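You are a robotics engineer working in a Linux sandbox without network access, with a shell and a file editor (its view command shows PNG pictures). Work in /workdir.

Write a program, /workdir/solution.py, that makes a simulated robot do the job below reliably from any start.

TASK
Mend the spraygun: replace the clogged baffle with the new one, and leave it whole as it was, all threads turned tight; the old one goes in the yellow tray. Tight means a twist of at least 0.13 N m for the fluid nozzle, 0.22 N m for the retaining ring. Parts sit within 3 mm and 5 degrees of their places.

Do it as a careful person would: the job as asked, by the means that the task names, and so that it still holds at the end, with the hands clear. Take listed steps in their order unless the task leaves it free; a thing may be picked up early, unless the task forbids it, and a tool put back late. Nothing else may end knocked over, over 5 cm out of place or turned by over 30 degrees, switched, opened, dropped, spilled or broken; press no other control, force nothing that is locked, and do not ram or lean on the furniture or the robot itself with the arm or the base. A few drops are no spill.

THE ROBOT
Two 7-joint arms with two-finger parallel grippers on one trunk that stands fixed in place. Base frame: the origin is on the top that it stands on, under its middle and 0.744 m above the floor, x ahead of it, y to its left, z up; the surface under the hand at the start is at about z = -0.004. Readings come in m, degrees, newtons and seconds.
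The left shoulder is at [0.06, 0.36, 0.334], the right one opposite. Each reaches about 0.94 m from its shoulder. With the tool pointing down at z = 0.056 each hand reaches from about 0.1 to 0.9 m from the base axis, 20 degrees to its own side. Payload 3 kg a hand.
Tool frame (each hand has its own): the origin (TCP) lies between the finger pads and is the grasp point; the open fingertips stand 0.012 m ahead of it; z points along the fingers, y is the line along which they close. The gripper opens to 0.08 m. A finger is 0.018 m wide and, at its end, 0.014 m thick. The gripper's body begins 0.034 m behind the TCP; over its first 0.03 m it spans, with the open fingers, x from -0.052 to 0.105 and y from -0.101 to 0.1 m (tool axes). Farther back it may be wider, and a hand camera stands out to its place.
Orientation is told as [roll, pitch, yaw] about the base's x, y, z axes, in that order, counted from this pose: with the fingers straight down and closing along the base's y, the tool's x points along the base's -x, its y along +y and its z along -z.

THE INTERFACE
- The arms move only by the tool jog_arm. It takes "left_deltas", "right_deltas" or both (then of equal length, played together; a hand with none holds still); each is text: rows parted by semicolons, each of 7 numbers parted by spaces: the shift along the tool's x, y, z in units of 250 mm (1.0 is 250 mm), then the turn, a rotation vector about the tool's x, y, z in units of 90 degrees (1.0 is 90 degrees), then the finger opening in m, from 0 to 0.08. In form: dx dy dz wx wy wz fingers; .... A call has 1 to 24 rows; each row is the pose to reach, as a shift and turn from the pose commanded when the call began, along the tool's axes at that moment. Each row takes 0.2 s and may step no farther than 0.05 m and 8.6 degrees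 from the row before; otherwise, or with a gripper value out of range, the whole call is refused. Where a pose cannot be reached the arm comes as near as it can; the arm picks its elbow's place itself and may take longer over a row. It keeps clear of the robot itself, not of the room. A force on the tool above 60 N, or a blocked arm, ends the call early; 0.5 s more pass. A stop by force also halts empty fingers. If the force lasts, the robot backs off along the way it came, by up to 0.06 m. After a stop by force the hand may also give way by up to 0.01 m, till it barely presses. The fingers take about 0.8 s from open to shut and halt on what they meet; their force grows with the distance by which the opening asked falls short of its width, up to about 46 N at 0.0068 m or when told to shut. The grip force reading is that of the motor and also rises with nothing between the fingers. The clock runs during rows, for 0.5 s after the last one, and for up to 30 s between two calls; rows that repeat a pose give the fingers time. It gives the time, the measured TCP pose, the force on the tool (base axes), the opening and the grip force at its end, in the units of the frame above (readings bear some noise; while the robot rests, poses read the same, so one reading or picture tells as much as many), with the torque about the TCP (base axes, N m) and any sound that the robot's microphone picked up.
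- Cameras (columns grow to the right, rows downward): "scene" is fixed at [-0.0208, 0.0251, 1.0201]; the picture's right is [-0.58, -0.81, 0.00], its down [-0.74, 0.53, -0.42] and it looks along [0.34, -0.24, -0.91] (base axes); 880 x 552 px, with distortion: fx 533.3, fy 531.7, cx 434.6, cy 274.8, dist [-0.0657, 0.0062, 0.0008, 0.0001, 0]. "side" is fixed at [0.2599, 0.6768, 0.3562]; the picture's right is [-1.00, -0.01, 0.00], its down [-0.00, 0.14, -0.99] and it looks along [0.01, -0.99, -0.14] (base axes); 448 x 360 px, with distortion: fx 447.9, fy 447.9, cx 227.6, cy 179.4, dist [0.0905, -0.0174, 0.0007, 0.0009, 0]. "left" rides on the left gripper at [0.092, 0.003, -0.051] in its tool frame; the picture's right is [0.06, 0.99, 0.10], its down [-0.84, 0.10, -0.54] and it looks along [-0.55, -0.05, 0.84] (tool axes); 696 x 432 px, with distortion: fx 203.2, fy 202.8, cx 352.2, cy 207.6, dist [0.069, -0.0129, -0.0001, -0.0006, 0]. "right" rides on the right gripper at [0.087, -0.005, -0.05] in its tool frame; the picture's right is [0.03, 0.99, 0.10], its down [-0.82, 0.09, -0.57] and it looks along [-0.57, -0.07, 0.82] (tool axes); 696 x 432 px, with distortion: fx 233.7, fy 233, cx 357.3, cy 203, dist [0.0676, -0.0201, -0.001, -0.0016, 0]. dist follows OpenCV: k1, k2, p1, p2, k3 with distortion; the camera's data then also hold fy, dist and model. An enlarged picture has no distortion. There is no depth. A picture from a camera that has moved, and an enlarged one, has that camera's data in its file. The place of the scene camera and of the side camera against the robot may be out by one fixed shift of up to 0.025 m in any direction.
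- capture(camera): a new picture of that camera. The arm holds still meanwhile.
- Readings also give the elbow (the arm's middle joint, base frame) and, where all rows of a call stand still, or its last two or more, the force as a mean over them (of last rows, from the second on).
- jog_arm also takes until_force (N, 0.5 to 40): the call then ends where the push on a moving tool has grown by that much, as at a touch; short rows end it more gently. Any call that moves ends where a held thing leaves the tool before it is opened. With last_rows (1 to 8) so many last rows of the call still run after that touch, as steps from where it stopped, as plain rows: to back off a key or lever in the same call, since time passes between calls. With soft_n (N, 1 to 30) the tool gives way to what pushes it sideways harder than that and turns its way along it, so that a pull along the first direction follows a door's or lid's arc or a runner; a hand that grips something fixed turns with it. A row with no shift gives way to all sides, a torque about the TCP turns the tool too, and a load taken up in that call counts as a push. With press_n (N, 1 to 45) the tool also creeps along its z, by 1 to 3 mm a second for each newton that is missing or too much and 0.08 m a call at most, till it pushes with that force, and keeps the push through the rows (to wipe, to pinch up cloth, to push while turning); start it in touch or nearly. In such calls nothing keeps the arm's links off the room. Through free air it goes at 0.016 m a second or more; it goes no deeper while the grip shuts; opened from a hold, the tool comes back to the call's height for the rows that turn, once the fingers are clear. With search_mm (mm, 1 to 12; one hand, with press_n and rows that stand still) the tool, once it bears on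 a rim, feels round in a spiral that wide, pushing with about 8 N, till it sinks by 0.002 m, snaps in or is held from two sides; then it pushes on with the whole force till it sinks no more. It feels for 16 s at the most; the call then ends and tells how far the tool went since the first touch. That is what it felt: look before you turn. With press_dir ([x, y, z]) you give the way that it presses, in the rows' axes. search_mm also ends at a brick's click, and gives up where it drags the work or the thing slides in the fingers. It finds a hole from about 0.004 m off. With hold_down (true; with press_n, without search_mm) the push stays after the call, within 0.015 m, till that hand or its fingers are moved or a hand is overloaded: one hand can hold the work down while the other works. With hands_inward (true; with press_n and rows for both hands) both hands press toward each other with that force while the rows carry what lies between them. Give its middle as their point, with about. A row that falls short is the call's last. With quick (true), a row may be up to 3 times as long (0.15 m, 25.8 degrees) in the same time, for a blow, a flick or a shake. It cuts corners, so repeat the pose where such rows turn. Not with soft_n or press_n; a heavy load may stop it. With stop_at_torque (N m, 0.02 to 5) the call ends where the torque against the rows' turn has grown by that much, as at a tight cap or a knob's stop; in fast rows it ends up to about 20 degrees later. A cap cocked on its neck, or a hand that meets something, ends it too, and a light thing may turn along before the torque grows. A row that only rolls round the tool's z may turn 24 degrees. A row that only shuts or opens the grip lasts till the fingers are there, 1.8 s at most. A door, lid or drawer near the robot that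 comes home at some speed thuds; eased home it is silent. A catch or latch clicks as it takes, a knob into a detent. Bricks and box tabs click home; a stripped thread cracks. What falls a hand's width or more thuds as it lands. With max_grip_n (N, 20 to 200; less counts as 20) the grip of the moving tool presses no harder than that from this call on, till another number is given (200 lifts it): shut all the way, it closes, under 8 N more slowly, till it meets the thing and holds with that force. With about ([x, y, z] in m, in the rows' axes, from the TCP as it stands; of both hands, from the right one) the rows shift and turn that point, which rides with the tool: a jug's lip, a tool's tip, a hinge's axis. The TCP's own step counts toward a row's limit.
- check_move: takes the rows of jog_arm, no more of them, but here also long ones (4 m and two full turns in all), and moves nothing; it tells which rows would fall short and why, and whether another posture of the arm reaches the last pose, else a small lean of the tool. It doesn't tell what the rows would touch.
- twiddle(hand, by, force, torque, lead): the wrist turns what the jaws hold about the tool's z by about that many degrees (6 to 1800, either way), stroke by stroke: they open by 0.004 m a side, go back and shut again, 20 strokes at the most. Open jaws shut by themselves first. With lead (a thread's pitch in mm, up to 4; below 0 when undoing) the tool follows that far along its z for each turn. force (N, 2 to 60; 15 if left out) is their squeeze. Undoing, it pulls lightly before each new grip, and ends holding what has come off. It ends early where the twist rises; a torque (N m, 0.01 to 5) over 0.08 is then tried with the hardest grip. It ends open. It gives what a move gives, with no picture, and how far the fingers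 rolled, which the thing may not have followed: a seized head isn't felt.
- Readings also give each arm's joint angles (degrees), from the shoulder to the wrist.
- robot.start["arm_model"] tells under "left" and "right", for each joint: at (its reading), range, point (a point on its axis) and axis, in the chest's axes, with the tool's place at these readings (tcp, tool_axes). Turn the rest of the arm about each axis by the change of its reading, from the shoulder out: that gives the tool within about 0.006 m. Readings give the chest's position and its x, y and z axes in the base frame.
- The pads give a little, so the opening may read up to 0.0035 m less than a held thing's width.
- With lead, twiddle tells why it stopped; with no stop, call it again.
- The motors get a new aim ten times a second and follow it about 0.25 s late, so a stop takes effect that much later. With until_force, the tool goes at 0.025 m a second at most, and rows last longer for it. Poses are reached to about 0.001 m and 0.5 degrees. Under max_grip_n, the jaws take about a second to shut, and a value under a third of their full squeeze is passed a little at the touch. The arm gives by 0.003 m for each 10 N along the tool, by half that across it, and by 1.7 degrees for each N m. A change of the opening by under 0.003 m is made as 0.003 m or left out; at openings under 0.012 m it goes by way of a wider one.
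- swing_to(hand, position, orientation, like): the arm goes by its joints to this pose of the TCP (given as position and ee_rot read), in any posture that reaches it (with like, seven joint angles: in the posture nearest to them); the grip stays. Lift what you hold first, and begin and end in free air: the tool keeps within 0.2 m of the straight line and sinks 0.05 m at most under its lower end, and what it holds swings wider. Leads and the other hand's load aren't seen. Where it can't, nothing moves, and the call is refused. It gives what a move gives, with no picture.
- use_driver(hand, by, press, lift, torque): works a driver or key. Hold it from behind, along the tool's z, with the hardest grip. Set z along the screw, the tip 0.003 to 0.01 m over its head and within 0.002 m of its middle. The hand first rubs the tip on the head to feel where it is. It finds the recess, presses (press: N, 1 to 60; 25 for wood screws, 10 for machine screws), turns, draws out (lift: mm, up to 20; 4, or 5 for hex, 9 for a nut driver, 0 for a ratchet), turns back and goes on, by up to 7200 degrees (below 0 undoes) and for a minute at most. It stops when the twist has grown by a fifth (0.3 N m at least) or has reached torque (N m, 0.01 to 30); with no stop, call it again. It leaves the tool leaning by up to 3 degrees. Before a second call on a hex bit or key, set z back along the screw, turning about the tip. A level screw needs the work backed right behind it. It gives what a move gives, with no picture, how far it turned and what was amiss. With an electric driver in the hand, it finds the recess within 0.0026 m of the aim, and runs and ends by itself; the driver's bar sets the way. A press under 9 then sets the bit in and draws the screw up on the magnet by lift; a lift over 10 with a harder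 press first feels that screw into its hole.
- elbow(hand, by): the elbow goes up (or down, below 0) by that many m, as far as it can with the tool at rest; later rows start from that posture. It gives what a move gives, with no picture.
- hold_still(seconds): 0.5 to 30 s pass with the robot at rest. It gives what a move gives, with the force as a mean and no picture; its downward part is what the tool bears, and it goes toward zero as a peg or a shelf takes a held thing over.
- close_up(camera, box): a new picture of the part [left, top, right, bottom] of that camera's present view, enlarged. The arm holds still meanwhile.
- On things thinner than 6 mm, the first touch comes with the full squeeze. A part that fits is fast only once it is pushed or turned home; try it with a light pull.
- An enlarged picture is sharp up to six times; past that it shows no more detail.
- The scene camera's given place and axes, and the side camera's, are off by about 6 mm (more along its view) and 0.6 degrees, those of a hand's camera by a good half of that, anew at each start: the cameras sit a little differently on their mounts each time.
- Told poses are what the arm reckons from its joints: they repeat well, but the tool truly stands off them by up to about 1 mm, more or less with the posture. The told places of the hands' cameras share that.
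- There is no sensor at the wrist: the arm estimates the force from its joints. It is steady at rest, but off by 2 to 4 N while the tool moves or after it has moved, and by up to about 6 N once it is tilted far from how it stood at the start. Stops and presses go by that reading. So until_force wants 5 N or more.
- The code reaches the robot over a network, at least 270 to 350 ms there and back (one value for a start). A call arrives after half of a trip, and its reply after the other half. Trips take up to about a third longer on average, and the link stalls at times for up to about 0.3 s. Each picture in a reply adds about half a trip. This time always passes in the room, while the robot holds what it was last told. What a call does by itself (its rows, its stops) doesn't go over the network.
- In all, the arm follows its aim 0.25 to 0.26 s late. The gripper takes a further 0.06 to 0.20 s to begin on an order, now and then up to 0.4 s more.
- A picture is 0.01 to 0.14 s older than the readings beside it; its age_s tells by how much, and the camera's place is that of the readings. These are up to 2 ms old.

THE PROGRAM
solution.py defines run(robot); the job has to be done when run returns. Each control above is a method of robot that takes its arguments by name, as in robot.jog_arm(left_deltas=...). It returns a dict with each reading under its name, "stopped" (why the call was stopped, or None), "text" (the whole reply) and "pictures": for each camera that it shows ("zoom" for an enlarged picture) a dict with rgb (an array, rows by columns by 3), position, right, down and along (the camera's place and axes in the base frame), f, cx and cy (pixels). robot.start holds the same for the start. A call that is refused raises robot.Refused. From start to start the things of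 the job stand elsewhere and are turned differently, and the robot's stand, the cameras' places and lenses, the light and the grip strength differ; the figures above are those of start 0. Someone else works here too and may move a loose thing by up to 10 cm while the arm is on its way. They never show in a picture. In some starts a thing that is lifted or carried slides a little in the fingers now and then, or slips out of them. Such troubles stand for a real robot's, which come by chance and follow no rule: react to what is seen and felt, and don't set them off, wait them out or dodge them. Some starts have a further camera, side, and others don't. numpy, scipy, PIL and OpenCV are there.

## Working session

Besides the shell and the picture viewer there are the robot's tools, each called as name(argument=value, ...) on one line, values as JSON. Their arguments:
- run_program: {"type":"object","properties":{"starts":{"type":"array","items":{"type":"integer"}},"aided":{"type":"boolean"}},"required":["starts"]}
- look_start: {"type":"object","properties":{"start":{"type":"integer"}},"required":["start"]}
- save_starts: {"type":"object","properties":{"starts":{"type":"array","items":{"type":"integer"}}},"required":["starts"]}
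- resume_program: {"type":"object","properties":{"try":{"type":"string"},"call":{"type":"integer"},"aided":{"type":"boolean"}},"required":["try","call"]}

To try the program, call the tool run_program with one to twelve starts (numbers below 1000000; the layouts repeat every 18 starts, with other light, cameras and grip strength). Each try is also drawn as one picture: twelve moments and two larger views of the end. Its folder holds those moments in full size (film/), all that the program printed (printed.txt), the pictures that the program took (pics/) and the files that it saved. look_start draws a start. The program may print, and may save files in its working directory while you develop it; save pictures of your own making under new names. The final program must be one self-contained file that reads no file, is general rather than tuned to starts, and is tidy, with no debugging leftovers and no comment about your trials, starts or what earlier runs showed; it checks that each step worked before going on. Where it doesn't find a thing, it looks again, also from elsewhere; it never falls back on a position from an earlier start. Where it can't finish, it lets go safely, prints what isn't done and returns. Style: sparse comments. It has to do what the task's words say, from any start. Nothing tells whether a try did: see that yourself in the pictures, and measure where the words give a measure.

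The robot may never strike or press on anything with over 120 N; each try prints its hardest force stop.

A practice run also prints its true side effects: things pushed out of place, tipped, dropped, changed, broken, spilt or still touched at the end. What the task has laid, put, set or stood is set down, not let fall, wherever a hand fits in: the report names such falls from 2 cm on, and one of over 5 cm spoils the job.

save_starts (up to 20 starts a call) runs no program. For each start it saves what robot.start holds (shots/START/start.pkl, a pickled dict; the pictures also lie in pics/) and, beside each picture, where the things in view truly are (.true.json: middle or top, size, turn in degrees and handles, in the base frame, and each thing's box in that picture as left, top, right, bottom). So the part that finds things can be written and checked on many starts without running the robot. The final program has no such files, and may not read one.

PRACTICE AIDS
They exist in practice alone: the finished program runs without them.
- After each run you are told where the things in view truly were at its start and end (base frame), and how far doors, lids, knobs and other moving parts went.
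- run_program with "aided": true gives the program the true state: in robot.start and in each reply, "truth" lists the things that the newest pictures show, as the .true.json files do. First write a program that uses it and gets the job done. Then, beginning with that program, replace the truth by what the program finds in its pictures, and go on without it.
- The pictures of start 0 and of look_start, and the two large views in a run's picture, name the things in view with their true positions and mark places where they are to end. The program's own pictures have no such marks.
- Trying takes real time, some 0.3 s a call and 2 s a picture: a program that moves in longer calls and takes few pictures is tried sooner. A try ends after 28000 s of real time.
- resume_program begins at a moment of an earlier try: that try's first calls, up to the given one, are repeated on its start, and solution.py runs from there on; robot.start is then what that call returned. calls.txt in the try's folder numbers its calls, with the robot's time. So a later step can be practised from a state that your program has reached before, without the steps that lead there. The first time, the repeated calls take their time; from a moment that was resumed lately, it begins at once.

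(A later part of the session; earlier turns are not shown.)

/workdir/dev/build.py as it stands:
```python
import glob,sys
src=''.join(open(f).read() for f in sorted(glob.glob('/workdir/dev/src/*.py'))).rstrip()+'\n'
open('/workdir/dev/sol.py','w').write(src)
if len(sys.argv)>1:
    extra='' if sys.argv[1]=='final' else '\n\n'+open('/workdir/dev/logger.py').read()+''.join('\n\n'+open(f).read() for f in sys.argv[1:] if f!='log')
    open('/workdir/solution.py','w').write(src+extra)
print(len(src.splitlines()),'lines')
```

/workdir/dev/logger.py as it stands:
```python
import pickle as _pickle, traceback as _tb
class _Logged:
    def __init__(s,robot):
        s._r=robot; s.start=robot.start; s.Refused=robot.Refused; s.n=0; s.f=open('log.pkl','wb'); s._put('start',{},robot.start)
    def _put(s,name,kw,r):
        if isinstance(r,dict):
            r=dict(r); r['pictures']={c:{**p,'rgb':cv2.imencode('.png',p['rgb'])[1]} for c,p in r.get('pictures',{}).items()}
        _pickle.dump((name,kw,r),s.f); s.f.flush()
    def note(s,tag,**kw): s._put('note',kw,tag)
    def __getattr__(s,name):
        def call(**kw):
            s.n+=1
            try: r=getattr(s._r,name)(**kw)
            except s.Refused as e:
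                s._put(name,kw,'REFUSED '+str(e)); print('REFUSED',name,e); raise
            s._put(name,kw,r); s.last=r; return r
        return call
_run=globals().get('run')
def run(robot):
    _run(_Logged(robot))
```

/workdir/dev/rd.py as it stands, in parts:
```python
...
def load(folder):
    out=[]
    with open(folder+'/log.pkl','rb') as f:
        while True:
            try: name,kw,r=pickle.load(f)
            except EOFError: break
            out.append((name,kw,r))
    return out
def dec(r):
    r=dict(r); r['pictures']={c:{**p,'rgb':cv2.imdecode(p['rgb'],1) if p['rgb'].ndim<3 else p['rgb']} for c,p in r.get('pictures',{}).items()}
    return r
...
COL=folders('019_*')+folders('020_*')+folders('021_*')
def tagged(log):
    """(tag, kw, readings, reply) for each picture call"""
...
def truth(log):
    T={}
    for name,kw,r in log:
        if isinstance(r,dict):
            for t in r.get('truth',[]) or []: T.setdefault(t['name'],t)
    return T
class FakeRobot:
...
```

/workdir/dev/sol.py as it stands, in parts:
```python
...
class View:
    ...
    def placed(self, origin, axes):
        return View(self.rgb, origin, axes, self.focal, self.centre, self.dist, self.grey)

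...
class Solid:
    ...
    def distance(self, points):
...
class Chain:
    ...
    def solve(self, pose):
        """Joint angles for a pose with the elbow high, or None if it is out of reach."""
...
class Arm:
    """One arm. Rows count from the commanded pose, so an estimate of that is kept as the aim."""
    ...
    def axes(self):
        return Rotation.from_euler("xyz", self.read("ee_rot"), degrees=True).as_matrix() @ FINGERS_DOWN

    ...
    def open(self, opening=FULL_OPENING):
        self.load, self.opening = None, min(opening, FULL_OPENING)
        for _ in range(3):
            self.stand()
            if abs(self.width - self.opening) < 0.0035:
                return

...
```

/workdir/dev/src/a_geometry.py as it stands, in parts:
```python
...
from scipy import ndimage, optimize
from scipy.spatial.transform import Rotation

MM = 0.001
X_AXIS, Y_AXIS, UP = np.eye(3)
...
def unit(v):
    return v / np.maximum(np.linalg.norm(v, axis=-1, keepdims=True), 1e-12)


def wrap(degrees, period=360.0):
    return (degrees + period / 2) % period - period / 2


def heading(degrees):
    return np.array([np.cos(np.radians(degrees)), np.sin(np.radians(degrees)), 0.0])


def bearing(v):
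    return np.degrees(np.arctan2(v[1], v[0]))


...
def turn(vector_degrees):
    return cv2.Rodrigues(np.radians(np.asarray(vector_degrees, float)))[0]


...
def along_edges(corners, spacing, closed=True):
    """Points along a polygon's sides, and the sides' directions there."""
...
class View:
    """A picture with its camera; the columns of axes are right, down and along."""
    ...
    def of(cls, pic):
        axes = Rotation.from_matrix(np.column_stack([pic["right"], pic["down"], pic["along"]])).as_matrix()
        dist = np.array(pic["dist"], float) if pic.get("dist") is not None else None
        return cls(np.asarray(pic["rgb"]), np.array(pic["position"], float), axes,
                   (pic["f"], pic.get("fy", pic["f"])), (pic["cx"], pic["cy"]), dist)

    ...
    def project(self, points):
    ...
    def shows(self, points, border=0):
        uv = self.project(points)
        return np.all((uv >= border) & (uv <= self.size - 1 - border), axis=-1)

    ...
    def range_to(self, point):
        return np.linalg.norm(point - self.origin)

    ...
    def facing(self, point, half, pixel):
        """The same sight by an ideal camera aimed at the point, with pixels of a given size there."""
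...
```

View /workdir/pics/m.jpg

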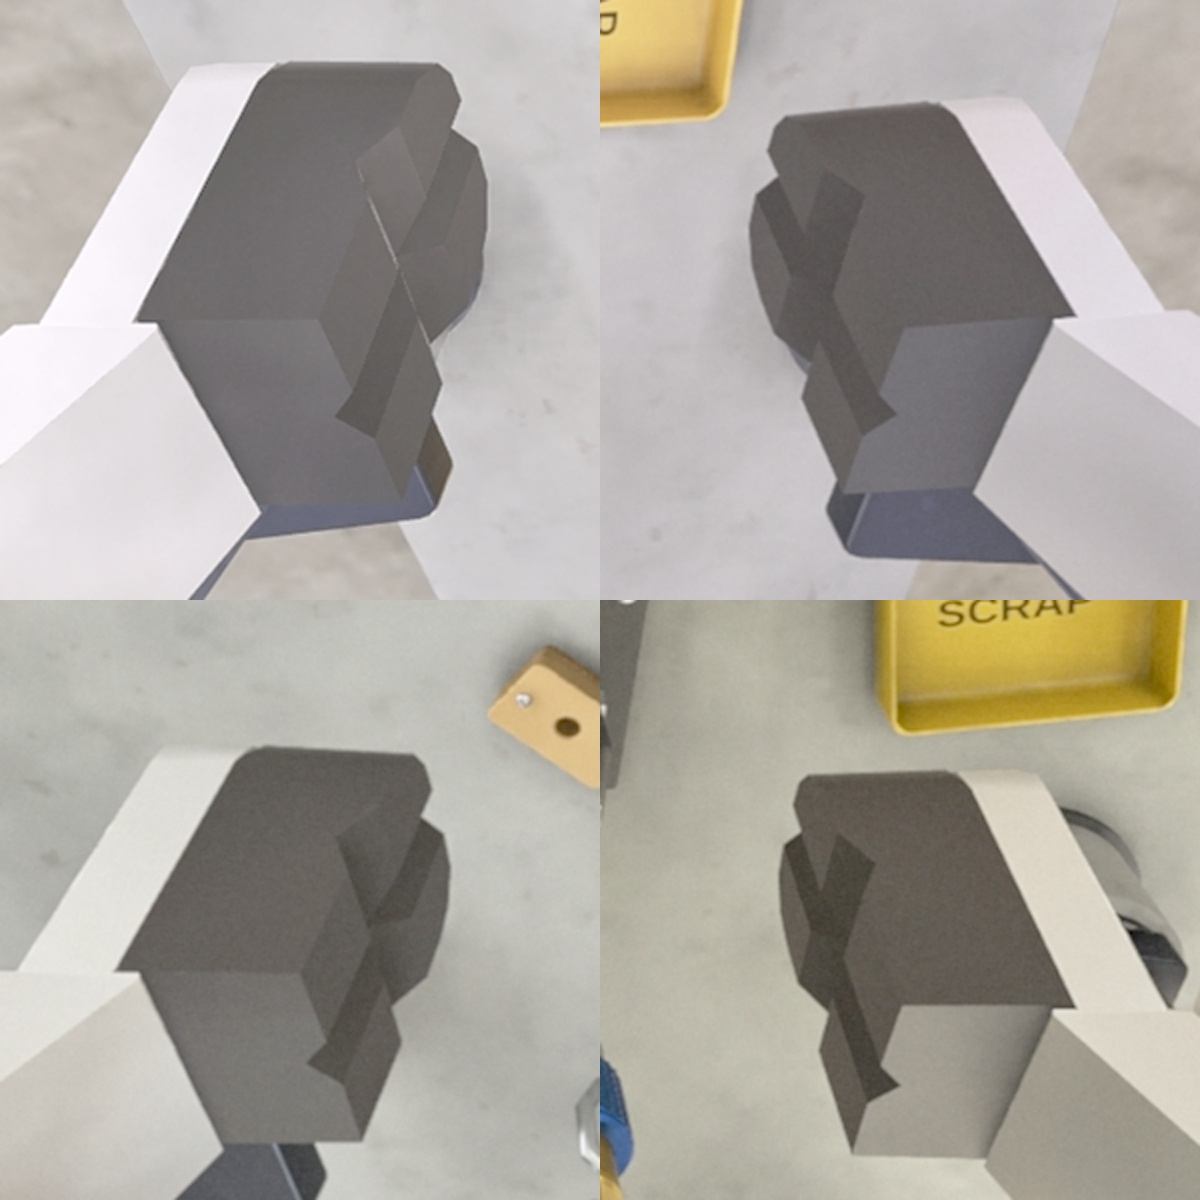

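```bash
cd /workdir && cat > dev/src/b_shapes.py <<'EOF'
# ---------------------------------------------------------------- shapes

def circle(radius, centre, spacing):
    angles = np.linspace(0, 2 * np.pi, max(6, round(2 * np.pi * radius / spacing)), endpoint=False)
    out = np.column_stack([np.cos(angles), np.sin(angles), 0 * angles])
    return centre + radius * out, np.cross(UP, out)


def joined(curves):
    return tuple(np.vstack(column) for column in zip(*curves))


class Shape:
    """Turned parts, in mm: anticlockwise outlines of (radius, height), drawn lines and convex lumps."""

    CELL, SPACING = 0.2, 1.2

    def __init__(self, outlines, lines=(), lumps=()):
        self.outlines = [np.array(outline, float) for outline in outlines]
        self.lines, self.lumps = list(lines), list(lumps)
        corners = np.vstack(self.outlines)
        self.radius, self.low = corners[:, 0].max(), corners[:, 1].min()
        self.high = max([corners[:, 1].max()] + [lump[:, 2].max() for lump in lumps])
        curves = [circle(r, UP * z, self.SPACING) for r, z in np.unique(corners, axis=0) if r > 0] + self.lines
        for lump in self.lumps:
            curves += [along_edges(lump[:4], self.SPACING), along_edges(lump[4:], self.SPACING)]
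            curves += [along_edges(lump[i::4], self.SPACING, closed=False) for i in range(4)]
        self.creases = joined(curves)
        self.planes = [ConvexHull(lump).equations for lump in self.lumps]
        section = np.zeros(self.cells(self.radius, self.high)[::-1] + 3, np.uint8)
        for outline in self.outlines:
            cv2.fillPoly(section, [self.cells(*outline.T).T.astype(np.int32)], 1)
        self.section = cv2.erode(section, np.ones((3, 3))) > 0

    @classmethod
    def stack(cls, *layers):
        return cls([outline + (0, z) for shape, z in layers for outline in shape.outlines],
                   [(points + UP * z, tangents) for shape, z in layers for points, tangents in shape.lines],
                   [lump + UP * z for shape, z in layers for lump in shape.lumps])

    def cells(self, r, z):
        return np.rint([r / self.CELL, (z - self.low) / self.CELL + 2]).astype(int)

    def contains(self, points):
        column, row = self.cells(np.hypot(points[..., 0], points[..., 1]), points[..., 2])
        rows, columns = self.section.shape
        inside = self.section[np.clip(row, 0, rows - 1), np.minimum(column, columns - 1)]
        for planes in self.planes:
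            inside |= (points @ planes[:, :3].T + planes[:, 3]).max(-1) < -0.15
        return inside

    def edges(self, eye):
        """Points and tangents of the creases and contours that can be seen from the eye."""
        curves = [self.creases]
        for outline in self.outlines:
            for (r0, z0), (r1, z1) in zip(outline, np.roll(outline, -1, axis=0)):
                cosine = (r0 + (r1 - r0) * (eye[2] - z0) / max(z1 - z0, 1e-6)) / max(np.hypot(*eye[:2]), 1e-6)
                if z1 - z0 > 1.5 and abs(cosine) < 1:
                    for side in (-1, 1):
                        out = heading(bearing(eye) + side * np.degrees(np.arccos(cosine)))
                        curves.append(along_edges([r0 * out + UP * z0, r1 * out + UP * z1], self.SPACING, False))
        points, tangents = joined(curves)
        marches = points[:, None] + unit(eye - points)[:, None] * np.geomspace(0.5, 55, 45)[:, None]
        seen = ~self.contains(marches).any(1)
        return points[seen], tangents[seen]


class Body:
    """A shape at a place."""

    def __init__(self, shape, origin, axes=None, scale=1.0):
        self.shape, self.origin, self.scale = shape, np.array(origin, float), scale
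        self.axes = np.eye(3) if axes is None else axes

    def world(self, points):
        return self.origin + np.asarray(points) @ self.axes.T * self.scale * MM

    def local(self, points):
        return (points - self.origin) @ self.axes / (self.scale * MM)

    def on_axis(self, height):
        return self.world(UP * height)

    @property
    def middle(self):
        return self.on_axis((self.shape.low + self.shape.high) / 2)

    @property
    def reach(self):
        return np.hypot(self.shape.radius, (self.shape.high - self.shape.low) / 2) * self.scale * MM

    @property
    def yaw(self):
        return bearing(self.axes[:, 0])

    @property
    def lean(self):
        return np.degrees(np.arccos(np.clip(self.axes[2, 2], -1, 1)))

    def moved(self, shift=(0, 0, 0), twist=(0, 0, 0), growth=0.0):
        """Shifted, and turned and grown about its middle."""
        rotation, middle = turn(twist), self.middle
        return Body(self.shape, middle + shift + rotation @ (self.origin - middle) * (1 + growth),
                    rotation @ self.axes, self.scale * (1 + growth))

    def edges(self, view, screens=()):
        """The edges, in the shape's own frame, that are in the picture and behind no screen."""
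        points, tangents = self.shape.edges(self.local(view.origin))
        world = self.world(points)
        seen = view.shows(world, 3)
        marches = world[:, None] + unit(view.origin - world)[:, None] * np.geomspace(0.001, 0.08, 30)[:, None]
        for screen in screens:
            seen &= screen.distance(marches).min(1) > 0.4 * MM
        return points[seen], tangents[seen]


def horn(side):
    return np.array([(side * x, y, z) for x, y, z in [
        (6.0, -3.6, 21.6), (11.6, -3.6, 21.6), (11.6, 3.6, 21.6), (6.0, 3.6, 21.6),
        (8.9, -2.5, 30.9), (11.8, -2.5, 30.9), (11.8, 2.5, 30.9), (8.9, 2.5, 30.9)]])


NECK_SHAPE = Shape([[(3.9, -14), (15.75, -14), (15.75, -10.5), (14.5, -10.5), (14.5, -1.2), (13.4, 0), (6.6, 0),
                     (6.6, 7), (5.65, 8), (3.9, 8)]])
BAFFLE_SHAPE = Shape([[(7.1, 0), (12.35, 0), (12.35, 10.3), (7.1, 10.3)]],
                     [circle(1.05, 9.9 * heading(a) + UP * z, 1.2) for a in range(0, 360, 30) for z in (0, 10.3)])
NOZZLE_SHAPE = Shape([[(0, 0), (2.4, 0), (3.6, 1.2), (3.6, 8.7), (9.27, 8.7), (9.27, 10.8), (8.55, 10.8), (8.55, 21),
                       (6.2, 21.6), (1.1, 29.9), (0, 29.9)]])
CAP_SHAPE = Shape([[(10, 0), (13.8, 0), (13.8, 2.6), (12.15, 2.6), (12.15, 20.4), (10.9, 21.6), (2.7, 21.6),
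                    (10, 13)]], lumps=[horn(1), horn(-1)])
RING_SHAPE = Shape([[(15.2, 0), (19.1, 0), (19.1, 22.7), (17.9, 23.7), (13.0, 23.7), (13.0, 20.5), (15.2, 20.5)]])
HEAD_SHAPE = Shape.stack((CAP_SHAPE, 10.3), (RING_SHAPE, -7.0))


EOF
cat > dev/src/c_fitting.py <<'EOF'
# ---------------------------------------------------------------- fitting shapes to pictures

def direction_code(x, y):
    """Four numbers for a line's normal; the product of two codes is 1 for parallel lines, 0 on average."""
    double = (x + 1j * y) ** 2 / np.maximum(x * x + y * y, 1e-18)
    return (np.stack([double.real, double.imag, (double ** 2).real, (double ** 2).imag], -1) / 2 ** 0.5).astype("f4")


class Edges:
    """A view's edges, thinned, with strengths from 0 to 1."""

    def __init__(self, view, contrast=0.02):
        self.view = view
        image = cv2.GaussianBlur(np.log(view.rgb.astype(np.float32) + 25), (0, 0), 0.8)
        gx, gy = (cv2.Scharr(image, cv2.CV_32F, *order, scale=1 / 32) for order in ((1, 0), (0, 1)))
        normal = np.sqrt(((gx + 1j * gy) ** 2).mean(-1))
        size = np.abs(normal)
        ridge = (size / (cv2.dilate(size, np.ones((3, 3))) + 1e-9)) ** 3
        strength = ridge * size ** 2 / (size ** 2 + contrast ** 2)
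        self.field = direction_code(normal.real, normal.imag) * strength[..., None]

    def outline(self, points, tangents):
        uv = self.view.project(points)
        along = unit(self.view.project(points + tangents * 0.1 * MM) - uv)
        return uv, along[..., ::-1] * [1, -1]

    def across(self, uv, normals, offsets):
        """How well an edge is borne out at each offset along its normal."""
        places = np.clip(uv[:, None] + normals[:, None] * offsets[:, None], -9, 9999).astype(np.float32)
        codes = cv2.remap(self.field, places, None, cv2.INTER_LINEAR)
        return np.maximum((codes * direction_code(*normals.T)[:, None]).sum(-1), 0)

    def of_body(self, body, screens=()):
        points, tangents = body.edges(self.view, screens)
        return self.outline(body.world(points), tangents @ body.axes.T)

    def support(self, body, screens=()):
        """The share of a body's edges that the picture bears out."""
        uv, normals = self.of_body(body, screens)
        return self.across(uv, normals, np.linspace(-1, 1, 5)).max(1).mean() if len(uv) > 20 else 0.0

    def search(self, bodies, within, screens=(), blur=1.0):
        """Slides each body across the line of sight; gives (score, body) for each, the best first."""
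        field = cv2.GaussianBlur(self.field, (0, 0), blur) * np.hypot(1, 1.4 * blur)
        found = []
        for body in bodies:
            uv, normals = self.of_body(body, screens)
            if len(uv) < 20:
                continue
            low = np.floor(uv.min(0)).astype(int)
            cells = np.rint(uv - low).astype(int)
            stamp = np.zeros((*(cells.max(0)[::-1] + 1), 4), np.float32)
            np.add.at(stamp, (cells[:, 1], cells[:, 0]), direction_code(*normals.T) / (len(uv) + 20))
            pixel = self.view.range_to(body.middle) / self.view.focal[0]
            n = int(within / pixel) + 1
            padded = cv2.copyMakeBorder(field, n, n, n, n, cv2.BORDER_CONSTANT)
            window = padded[low[1]:low[1] + stamp.shape[0] + 2 * n, low[0]:low[0] + stamp.shape[1] + 2 * n]
            _, score, _, place = cv2.minMaxLoc(cv2.matchTemplate(window, stamp, cv2.TM_CCORR))
            found.append((score, body.moved(self.view.axes[:, :2] @ (np.array(place) - n) * pixel)))
        return sorted(found, key=lambda item: -item[0])


def refine(scene, spreads, blurs=(3, 2, 2, 1.4, 1.4, 1, 1, 0.8, 0.8), screens=(), start=None):
    """Adjusts the numbers x, known to within their spreads, till the bodies lie on the pictures' edges.

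    scene(x) lists (edges, view, body).
    """
    spreads = np.array(spreads, float)
    x = np.zeros(len(spreads)) if start is None else start / spreads
    for blur in blurs:
        offsets = np.linspace(-2.5 * blur, 2.5 * blur, 2 * int(4 * blur) + 3)
        nudged = [scene((x + 0.01 * step) * spreads) for step in np.eye(len(x))]
        terms = []
        for i, (edges, view, body) in enumerate(scene(x * spreads)):
            edges.view = view
            points, tangents = body.edges(view, screens)
            if len(points):
                uv, normals = edges.outline(body.world(points), tangents @ body.axes.T)
                moves = np.array([other[i][1].project(other[i][2].world(points)) - uv for other in nudged])
                terms.append((edges, uv, normals, (moves * normals).sum(-1).T / 0.01))
        step = np.zeros(len(x))
        for _ in range(4):
            matrix, pull = np.eye(len(x)), -x - step
            for edges, uv, normals, slopes in terms:
                votes = edges.across(uv + normals * (slopes @ step)[:, None], normals, offsets) ** 2
                votes *= np.exp(-0.5 * (offsets / blur) ** 2) * (offsets[1] - offsets[0])
                total = votes.sum(1)
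                weights = total / (total + 0.3) / (2 * blur) ** 2
                matrix += slopes.T @ (slopes * weights[:, None])
                pull += slopes.T @ (weights * (votes @ offsets) / (total + 1e-9))
            step += np.linalg.solve(matrix, pull)
        x = x + step
    for edges, view, _ in scene(x * spreads):
        edges.view = view
    return x * spreads


EOF
sed -i 's/^from scipy.spatial.transform import Rotation/from scipy.spatial import ConvexHull\nfrom scipy.spatial.transform import Rotation/' dev/src/a_geometry.py
python3 dev/build.py
cat >> dev/rd.py <<'EOF'
def draw(edges,body=None,screens=(),k=2,text=None,pts=None):
    im=np.clip(edges.view.rgb,0,255).astype(np.uint8)[...,::-1]
    im=cv2.resize(im,None,fx=k,fy=k,interpolation=cv2.INTER_CUBIC)
    if body is not None:
        uv,n=edges.of_body(body,screens)
        if len(uv):
            s=edges.across(uv,n,np.linspace(-1,1,5)).max(1)
            for p,q in zip((uv+.5)*k-.5,s): cv2.circle(im,(int(round(p[0]*16)),int(round(p[1]*16))),10,(0,255,0) if q>.4 else (0,0,255),-1,cv2.LINE_AA,4)
    if text: cv2.putText(im,text,(3,14),0,0.5,(255,0,255),1)
    return im
def sheet(ims,cols,out='/workdir/pics/m.jpg',w=None):
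    if w: ims=[cv2.resize(i,(w,int(i.shape[0]*w/i.shape[1])),interpolation=cv2.INTER_AREA) for i in ims]
    H=max(i.shape[0] for i in ims); W=max(i.shape[1] for i in ims)
    ims=[np.pad(i,((0,H-i.shape[0]),(0,W-i.shape[1]),(0,0))) for i in ims]
    while len(ims)%cols: ims.append(np.zeros_like(ims[0]))
    cv2.imwrite(out,np.vstack([np.hstack(ims[i:i+cols]) for i in range(0,len(ims),cols)]))
EOF
cat > /tmp/t.py <<'EOF'
import sys,time; sys.path.insert(0,'/workdir/dev')
from rd import *; from sol import *
np.set_printoptions(precision=2,suppress=True,linewidth=200)
ims=[]
for f in COL[:2]:
    log=load(f); T=truth(log)
    s=T['retaining ring']['foot_top_z'][1]-T['baffle']['foot_top_z'][0]; s/=.154
    top=np.array(T['retaining ring']['centre']); top[2]=T['retaining ring']['foot_top_z'][1]
    for side in('left','right'):
        vs=[View.of(dec(r)['pictures']['zoom']) for tag,tk,rd,kw,r in tagged(log) if tag=='head' and tk['side']==side]
        guess=Body(HEAD_SHAPE,top-UP*.0167*s,scale=s)
        for v in vs:
            t=time.time()
            e=Edges(v.facing(guess.middle,0.04,0.5*MM))
            res=e.search([guess.moved(twist=UP*a,growth=g) for a in range(0,180,15) for g in(-.04,0,.04)],0.012)
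            t1=time.time()
            b=res[0][1]
            e=Edges(v.facing(b.middle,0.036,0.25*MM)); v2=e.view
            x=refine(lambda x:[(e,v2,b.moved(x[:3],UP*x[3]))],[.005,.005,.005,10])
            b=b.moved(x[:3],UP*x[3])
            print(side,round(res[0][0],2),(b.origin-guess.origin)*1000,round(wrap(b.yaw-T['air cap']['yaw'],180),1),round(e.support(b),2),round(t1-t,2),round(time.time()-t1,2))
            ims.append(draw(e,b))
sheet(ims[:3]+ims[9:],3)
EOF
python3 /tmp/t.py
```

```text
704 linesTraceback (most recent call last):
  File "/tmp/t.py", line 15, in <module>
    res=e.search([guess.moved(twist=UP*a,growth=g) for a in range(0,180,15) for g in(-.04,0,.04)],0.012)
  File "/workdir/dev/sol.py", line 352, in search
    _, score, _, place = cv2.minMaxLoc(cv2.matchTemplate(window, stamp, cv2.TM_CCORR))
                                       ~~~~~~~~~~~~~~~~~^^^^^^^^^^^^^^^^^^^^^^^^^^^^^
cv2.error: OpenCV(4.12.0) /io/opencv/modules/imgproc/src/templmatch.cpp:1168: error: (-215:Assertion failed) (depth == CV_8U || depth == CV_32F) && type == _templ.type() && _img.dims() <= 2 in function 'matchTemplate'
```

View /workdir/pics/m.jpg

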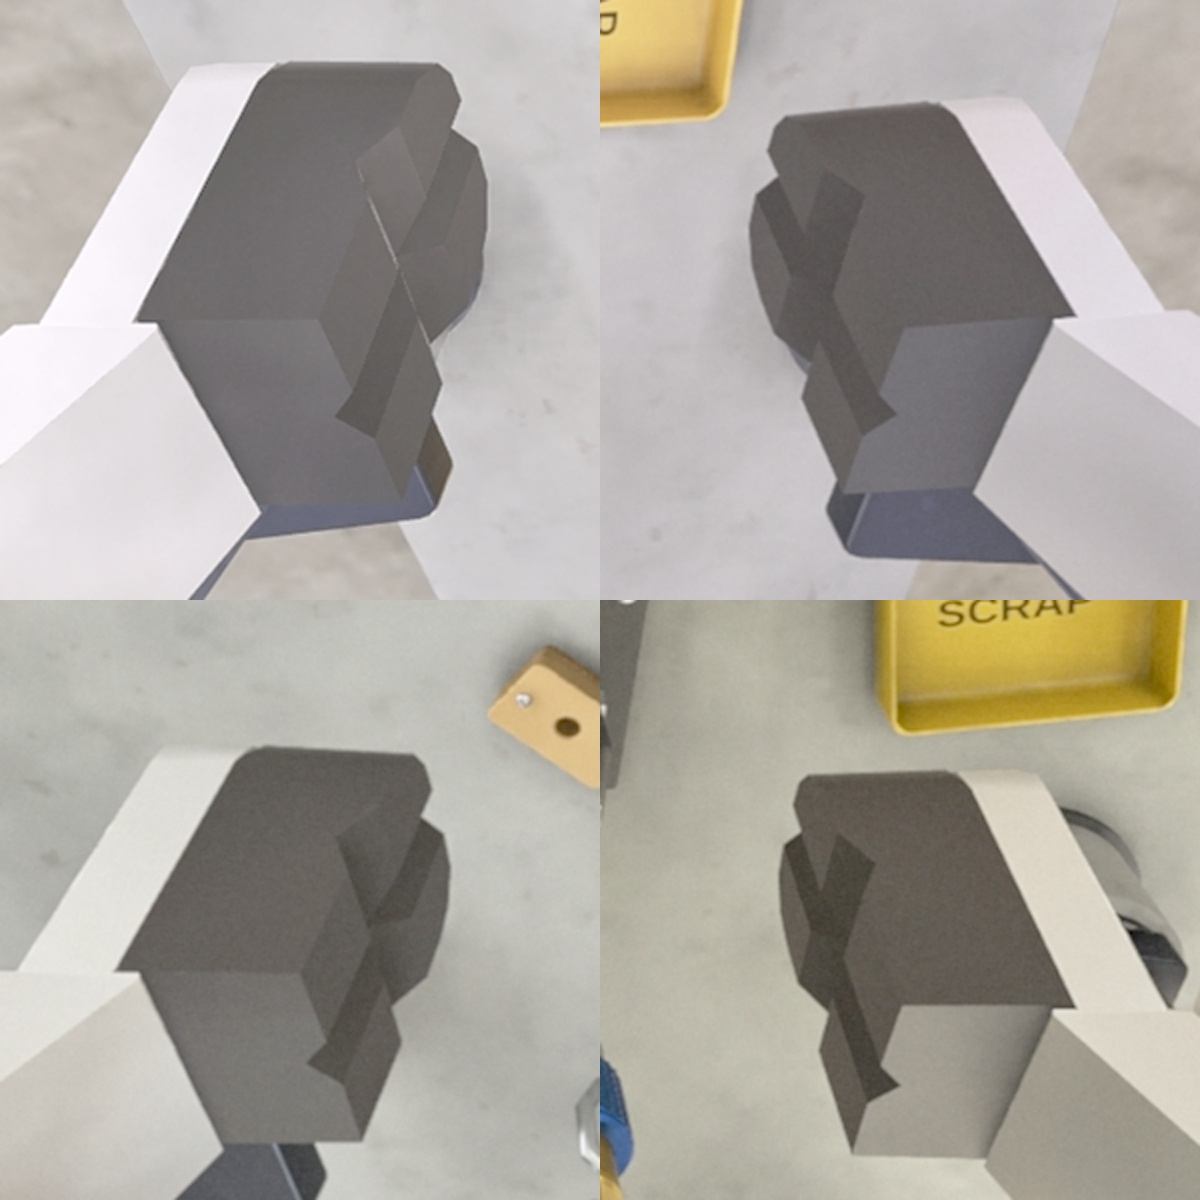

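```bash
cd /workdir && sed -i 's/ \* np.hypot(1, 1.4 \* blur)/ * (1 + 2 * blur ** 2) ** 0.5/' dev/src/c_fitting.py && python3 dev/build.py && python3 /tmp/t.py
```

```text
704 lines
left 0.46 [ 1.09 -4.3   1.89] 6.7 0.53 0.56 0.15
left 0.49 [3.92 0.09 1.95] -1.6 0.57 0.57 0.15
left 0.49 [-0.71  3.41  2.08] 7.4 0.56 0.56 0.15
right 0.49 [-3.17  0.95 -3.82] -7.9 0.54 0.57 0.15
right 0.51 [-1.03 -3.38 -3.38] 0.9 0.59 0.58 0.15
right 0.5 [ 3.09 -1.33 -3.49] -23.7 0.55 0.58 0.16
left 0.46 [-2.25 -0.79  3.56] 1.3 0.56 0.6 0.15
left 0.45 [ 1.17 -2.48  3.07] -0.6 0.49 0.56 0.14
left 0.45 [2.92 1.31 3.69] 1.0 0.54 0.53 0.14
right 0.36 [-0.36  3.77  6.18] 38.4 0.48 0.51 0.13
right 0.38 [-3.22 -0.9   6.21] 0.4 0.57 0.49 0.13
right 0.36 [ 1.07 -3.86  5.94] -11.8 0.46 0.5 0.13
```

View /workdir/pics/m.jpg

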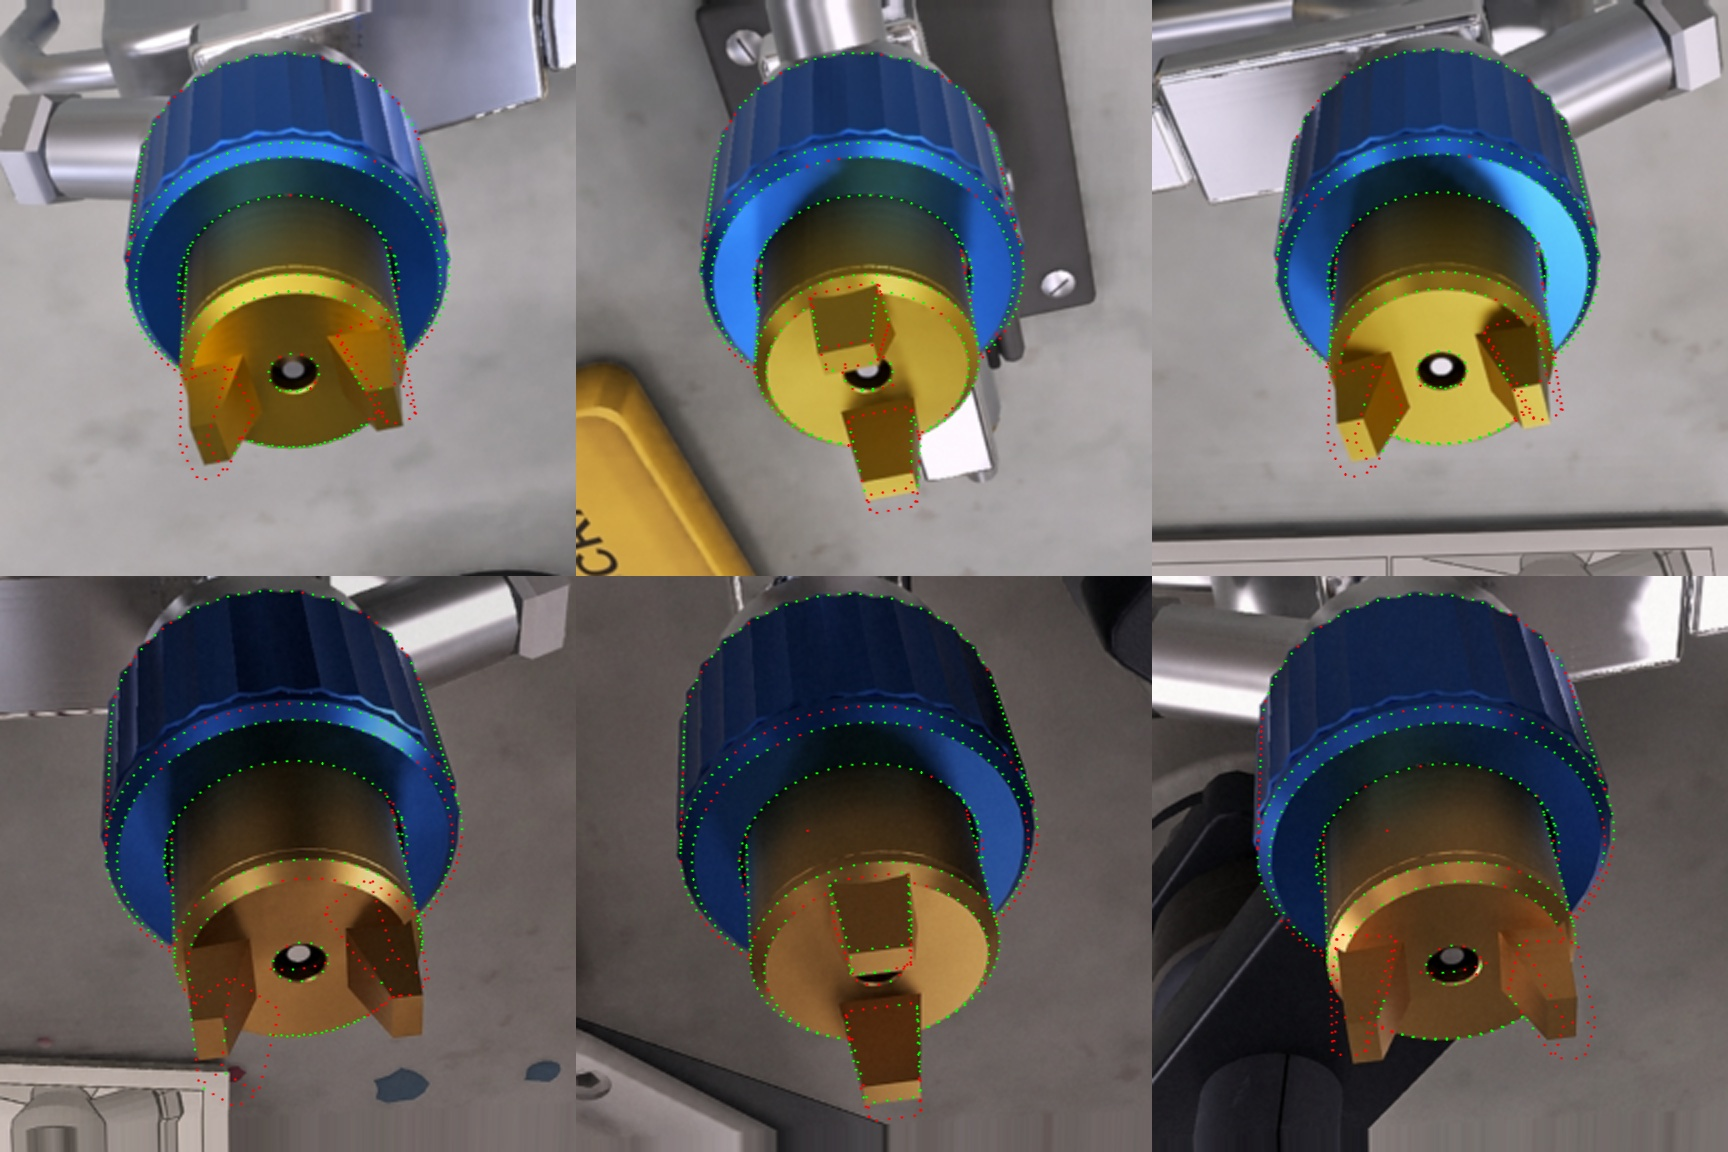

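```bash
cd /workdir && cat > dev/cal1.py <<'EOF'
import sys,time; sys.path.insert(0,'/workdir/dev')
from rd import *; from sol import *
np.set_printoptions(precision=2,suppress=True,linewidth=200)
def corr(v,x): return v.placed(v.origin+v.axes@x[:3],v.axes@turn(x[3:6]))
out=[]
for f in COL:
    log=load(f); T=truth(log); rb=FakeRobot(log)
    s=T['retaining ring']['foot_top_z'][1]-T['baffle']['foot_top_z'][0]; s/=.154
    top=np.array(T['retaining ring']['centre']); top[2]=T['retaining ring']['foot_top_z'][1]
    for side in('left','right'):
        tg=[(View.of(dec(r)['pictures']['zoom']),rd,tag,tk) for tag,tk,rd,kw,r in tagged(log) if tag in('head','finger') and tk['side']==side]
        vs=[(v,Arm(rb,side,rd)) for v,rd,tag,tk in tg if tag=='head']
        fs=[(v,Arm(rb,side,rd),tk['k']) for v,rd,tag,tk in tg if tag=='finger']
        if not vs: continue
        guess=Body(HEAD_SHAPE,top-UP*.0167*s,turn(UP*T['air cap']['yaw']),scale=s)
        es=[];offs=[]
        for v,a in vs:
            e=Edges(v.facing(guess.middle,0.04,0.5*MM))
            b=e.search([guess.moved(unit(guess.middle-v.origin)*g) for g in(-.006,0,.006)],0.012)[0][1]
            e=Edges(v.facing(b.middle,0.036,0.25*MM)); v2=e.view
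            x=refine(lambda x:[(e,v2,b.moved(x[:3]))],[.005,.005,.005]); b=b.moved(x)
            es.append((e,v2,a.axes)); offs.append(a.axes.T@(guess.origin-b.origin))
        def cam(v,R,x): return v.placed(v.origin+R@x[:3],turn(R@x[3:6])@v.axes)
        def scene(x): return [(e,cam(v,R,x),guess.moved(x[6:9],growth=x[9])) for e,v,R in es]
        x=refine(scene,[.004]*3+[.4]*3+[.003,.003,.0001,.03],start=np.r_[np.mean(offs,0),np.zeros(7)])
        sc=scene(x)
        print(f[-2:],side,x[:3]*1000,x[3:6],x[6:9]*1000,round(s,3),round(x[9],3),[round(float(e.support(b)),2) for e,v,b in sc])
        out.append(dict(f=f,side=side,x=x,head=[(v,b.origin,b.axes,b.scale) for e,v,b in sc],fingers=[(cam(v,a.axes,x),a.point,a.axes,a.width,k) for v,a,k in fs]))
pickle.dump(out,open('/tmp/cal1.pkl','wb'))
EOF
time python3 dev/cal1.py
```

```text
36 left [-0.27 -3.57  2.32] [ 0.16 -0.32 -0.16] [ 0.2  -0.52  0.  ] 1.0 0.045 [0.51, 0.55, 0.55]
36 right [-2.67 -1.63 -2.82] [-0.18 -0.24  0.29] [-0.08 -0.18  0.  ] 1.0 -0.004 [0.53, 0.59, 0.54]
37 left [ 1.64 -1.83  3.47] [-0.1  -0.03  0.43] [0.35 0.28 0.  ] 1.097 -0.0 [0.56, 0.48, 0.54]
37 right [ 1.7  -2.86  7.43] [ 0.21 -0.17  0.14] [ 0.46 -0.02  0.01] 1.097 0.036 [0.49, 0.57, 0.48]
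38 left [-1.61  0.41  1.09] [ 0.22 -0.44 -0.3 ] [-0.07  0.24  0.  ] 1.0 0.013 [0.5, 0.55, 0.54]
38 right [ 0.98  4.34 -0.69] [ 0.09 -0.54  0.2 ] [ 0.53  0.55 -0.  ] 1.0 -0.012 [0.53, 0.58, 0.48]
39 left [-1.14 -1.06  7.12] [-0.17 -0.41 -0.22] [-0.25  0.01  0.  ] 1.006 0.037 [0.5, 0.54, 0.52]
39 right [-1.    0.88  3.34] [-0.34 -0.11  0.25] [-0.17 -0.64  0.  ] 1.006 0.056 [0.53, 0.55, 0.51]
40 left [-0.16 -4.97  1.49] [-0.19 -0.39  0.73] [0.53 0.01 0.  ] 1.058 0.004 [0.56, 0.53, 0.55]
40 right [1.14 0.01 1.21] [-0.25 -0.25 -0.33] [0.96 0.59 0.  ] 1.058 0.045 [0.51, 0.51, 0.46]
41 left [0.11 2.96 3.31] [ 0.16 -0.2  -0.26] [-0.6  -0.12  0.  ] 1.0 0.014 [0.52, 0.55, 0.5]
41 right [0.96 0.38 3.43] [-0.32 -0.38  0.2 ] [-0.06  0.46  0.  ] 1.0 0.02 [0.5, 0.58, 0.49]
42 left [ 0.78 -6.84  3.32] [ 0.14 -0.64  0.92] [-0.46  0.1   0.  ] 1.091 0.027 [0.51, 0.51, 0.58]
42 right [1.01 0.42 4.32] [-0.02 -0.15 -0.28] [0.12 0.32 0.01] 1.091 0.05 [0.47, 0.54, 0.48]
43 left [-0.38 -2.86  5.07] [ 0.4  -0.44 -0.29] [-0.33 -0.45  0.  ] 1.104 0.044 [0.47, 0.53, 0.49]
43 right [3.22 6.07 3.5 ] [-0.08 -0.65  0.15] [-0.43 -0.81  0.  ] 1.104 -0.005 [0.51, 0.57, 0.51]
44 left [-0.28 -4.87  6.53] [ 0.31 -0.18 -0.25] [-0.28  0.18  0.  ] 1.091 0.045 [0.49, 0.54, 0.5]
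44 right [ 2.35 -1.08  2.38] [ 0.29 -0.13  0.46] [-0.34  0.26  0.  ] 1.091 0.011 [0.49, 0.58, 0.47]
45 left [-1.48 -2.33  3.24] [ 0.19 -0.38 -0.33] [-0.49 -0.59  0.  ] 1.013 0.016 [0.5, 0.55, 0.52]
45 right [ 0.92 -1.33  2.45] [-0.29 -0.64  0.2 ] [-0.76 -0.67  0.  ] 1.013 0.013 [0.53, 0.52, 0.52]
46 right [-0.67 -2.02  1.05] [ 0.22 -0.31 -0.04] [-0.13 -0.02  0.  ] 1.032 0.011 [0.57, 0.51, 0.57]
47 left [-0.58 -5.44 -4.65] [ 0.13 -0.51 -0.28] [-0.42 -0.59 -0.  ] 1.104 -0.024 [0.51, 0.57, 0.49]
47 right [-0.83 -0.09 -0.7 ] [ 0.05 -0.45 -0.33] [ 0.32 -0.38  0.  ] 1.104 0.013 [0.51, 0.54, 0.5]
48 left [0.02 2.09 3.77] [-0.35 -0.1   0.42] [-0.05 -0.28  0.  ] 1.052 0.046 [0.55, 0.5, 0.51]
48 right [-3.28 -0.36 -1.71] [-0.2  -0.37 -0.24] [-0.65  0.49 -0.  ] 1.052 0.009 [0.5, 0.54, 0.47]
49 left [-0.76  0.57  0.48] [-0.05 -0.4   0.4 ] [ 0.04 -0.26 -0.  ] 1.11 0.004 [0.56, 0.5, 0.54]
49 right [ 0.05 -1.46  2.68] [-0.2  -0.39 -0.29] [ 0.16 -0.25  0.  ] 1.11 0.018 [0.53, 0.56, 0.49]
50 left [ 0.29 -2.8   0.93] [ 0.05  0.04 -0.06] [0.79 0.21 0.  ] 1.13 0.0 [0.5, 0.54, 0.52]
50 right [0.66 1.65 1.55] [-0.18 -0.57  0.22] [ 0.6  -0.11  0.  ] 1.13 0.014 [0.51, 0.55, 0.51]
51 left [ 0.97 -2.78 -0.85] [ 0.2  -0.61 -0.09] [-0.08  0.57 -0.  ] 1.097 -0.002 [0.52, 0.52, 0.52]
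51 right [-5.86  3.33  0.42] [-0.08 -0.77  0.25] [-0.03 -0.27 -0.  ] 1.097 0.046 [0.51, 0.54, 0.49]
52 left [ 0.8  -0.48  2.73] [ 0.1  -0.42 -0.1 ] [-0.16 -0.36  0.  ] 1.045 0.009 [0.49, 0.53, 0.52]
52 right [-1.17  0.41 -1.92] [ 0.02 -0.55  0.37] [-0.03 -0.45 -0.  ] 1.045 -0.007 [0.54, 0.57, 0.52]
53 left [-0.15 -1.07  1.78] [ 0.26 -0.37 -0.36] [0.27 0.55 0.  ] 1.032 0.009 [0.49, 0.54, 0.53]
53 right [ 2.54 -0.3   0.41] [ 0.25 -0.51  0.42] [0.35 0.56 0.  ] 1.032 -0.016 [0.53, 0.55, 0.5]
real	0m32.464s
user	0m28.213s
sys	0m4.436s
```

```bash
cd /workdir && cat >> dev/rd.py <<'EOF'
def vote_map(items,shape,rmax,zlo,zhi,step=0.15,k=4):
    """items: (edges, body, screens)"""
    import sol
    rs=np.arange(0.5,rmax,step); zs=np.arange(zlo,zhi,step); ang=np.radians(np.arange(0,360,10.))
    acc=np.zeros((len(zs),len(rs))); cnt=acc.copy()
    big=sol.Shape(shape.outlines,lumps=shape.lumps); big.section=cv2.erode(big.section.astype(np.uint8),np.ones((7,7)))>0
    for it in items:
        e,b=it[:2]
        eye=b.local(e.view.origin); a=ang+np.arctan2(eye[1],eye[0])
        P=np.stack([rs[None,:,None]*np.cos(a)+0*zs[:,None,None],rs[None,:,None]*np.sin(a)+0*zs[:,None,None],zs[:,None,None]+0*rs[None,:,None]+0*a],-1)
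        Tn=np.broadcast_to(np.stack([-np.sin(a),np.cos(a),0*a],-1),P.shape)
        Pc=P[::5,::5].reshape(-1,3)
        vis=~big.contains(Pc[:,None]+sol.unit(eye-Pc)[:,None]*np.geomspace(1.2,50,16)[:,None]).any(1)
        if len(it)>2:
            W=b.world(Pc); m=W[:,None]+sol.unit(e.view.origin-W)[:,None]*np.geomspace(.001,.06,12)[:,None]
            for sc in it[2]: vis&=sc.distance(m).min(1)>0
        vis=vis.reshape(P[::5,::5].shape[:3]).repeat(5,0).repeat(5,1)[:len(zs),:len(rs)]
        uv,n=e.outline(b.world(P.reshape(-1,3)),Tn.reshape(-1,3)@b.axes.T)
        c=cv2.remap(e.field,uv.reshape(len(zs),-1,2).astype('f4'),None,cv2.INTER_LINEAR).reshape(-1,4)
        s=(c*sol.direction_code(*n.T)).sum(-1).reshape(P.shape[:3])
        acc+=(s*vis).sum(-1); cnt+=vis.sum(-1)
    M=acc/(cnt+2*len(items))
    from scipy import ndimage
    pk=np.argwhere((M==ndimage.maximum_filter(M,7))&(M>0.13))
    for i,j in pk: print('r %.2f z %.2f  %.2f'%(rs[j],zs[i],M[i,j]),end=' | ')
    print()
    im=cv2.applyColorMap(np.clip(M*500,0,255).astype(np.uint8),cv2.COLORMAP_INFERNO)
    im=cv2.resize(im,None,fx=k,fy=k)
    for o in shape.outlines: cv2.polylines(im,[np.int32(((o-[rs[0],zs[0]])/step+.5)*k)],True,(0,255,0),1)
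    return im[::-1].copy()
EOF
cat > /tmp/t.py <<'EOF'
import sys,time; sys.path.insert(0,'/workdir/dev')
from rd import *; from sol import *
np.set_printoptions(precision=2,suppress=True,linewidth=200)
D=pickle.load(open('/tmp/cal1.pkl','rb'))
items=[(Edges(v),Body(HEAD_SHAPE,o,a,s)) for d in D for v,o,a,s in d['head']]
im=vote_map(items[::4],HEAD_SHAPE,22,-10,35)
cv2.imwrite('/workdir/pics/m.jpg',im)
def horns(p,side): 
    a,b,w,c,d,w2,z0,z1=p
    return np.array([(side*x,y,z) for x,y,z in [(a,-w,z0),(b,-w,z0),(b,w,z0),(a,w,z0),(c,-w2,z1),(d,-w2,z1),(d,w2,z1),(c,w2,z1)]])
E=[(0,1),(1,2),(2,3),(3,0),(4,5),(5,6),(6,7),(7,4),(0,4),(1,5),(2,6),(3,7)]
t=(np.arange(5)+.5)/5
def cost(p,blur,its):
    P=[];Tn=[]
    for s in(1,-1):
        h=horns(p,s)
        for i,j in E: P.append(h[i]+np.outer(t,h[j]-h[i])); Tn.append(np.tile(unit(h[j]-h[i]),(5,1)))
    P=np.vstack(P);Tn=np.vstack(Tn); o=np.linspace(-2*blur,2*blur,9); g=np.exp(-.5*(o/blur)**2)
    return -np.mean([(e.across(*e.outline(b.world(P),Tn@b.axes.T),o)@g).mean()/g.sum() for e,b in its])
for name,its in (('small',[i for i in items if i[1].scale<1.06][::2]),('big',[i for i in items if i[1].scale>1.09][::2])):
  p=np.array([5.2,10.8,3.6,8,10.7,2.5,31.9,41])
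  for blur in(2,1,.6):
    r=optimize.minimize(cost,p,args=(blur,its),method='L-BFGS-B',options=dict(eps=.02,maxiter=25)); p=r.x; print(name,p,r.fun)
EOF
time python3 /tmp/t.py
```

```text
r 17.60 z -10.00  0.16 | r 19.40 z -6.10  0.35 | r 6.35 z 6.50  0.13 | r 18.50 z 11.60  0.20 | r 11.75 z 12.35  0.16 | r 19.40 z 13.25  0.31 | r 11.15 z 13.85  0.29 | r 18.50 z 13.85  0.42 | r 18.95 z 14.90  0.49 | r 17.15 z 15.35  0.37 | r 17.60 z 16.25  0.48 | r 2.75 z 16.85  0.21 | r 12.95 z 16.85  0.48 | r 12.35 z 19.10  0.21 | r 12.35 z 21.35  0.19 | r 15.65 z 21.35  0.13 | r 12.35 z 22.85  0.20 | r 12.35 z 24.95  0.17 | r 12.20 z 26.45  0.17 | r 11.00 z 28.85  0.46 | r 12.20 z 28.85  0.45 | r 11.60 z 29.60  0.44 | r 4.25 z 29.75  0.17 | r 12.20 z 30.65  0.56 | r 1.25 z 31.10  0.29 | r 2.45 z 31.85  0.50 | r 10.85 z 32.15  0.49 | 
small [ 4.53 11.2   3.95  7.85 10.41  2.68 32.16 40.19] -0.19246670184482367
small [ 4.56 11.08  3.96  7.78 10.45  2.72 32.19 40.2 ] -0.2876671652066938
small [ 4.56 11.05  3.96  7.77 10.47  2.73 32.19 40.2 ] -0.345216436328941
big [ 4.57 11.11  4.    7.81 10.41  2.69 32.23 40.19] -0.1922250759056453
big [ 4.57 10.95  3.99  7.77 10.46  2.72 32.21 40.21] -0.2825364836847349
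big [ 4.55 10.93  3.99  7.75 10.48  2.73 32.2  40.2 ] -0.33564427947256087
real	0m16.543s
user	0m22.015s
sys	0m1.436s
```

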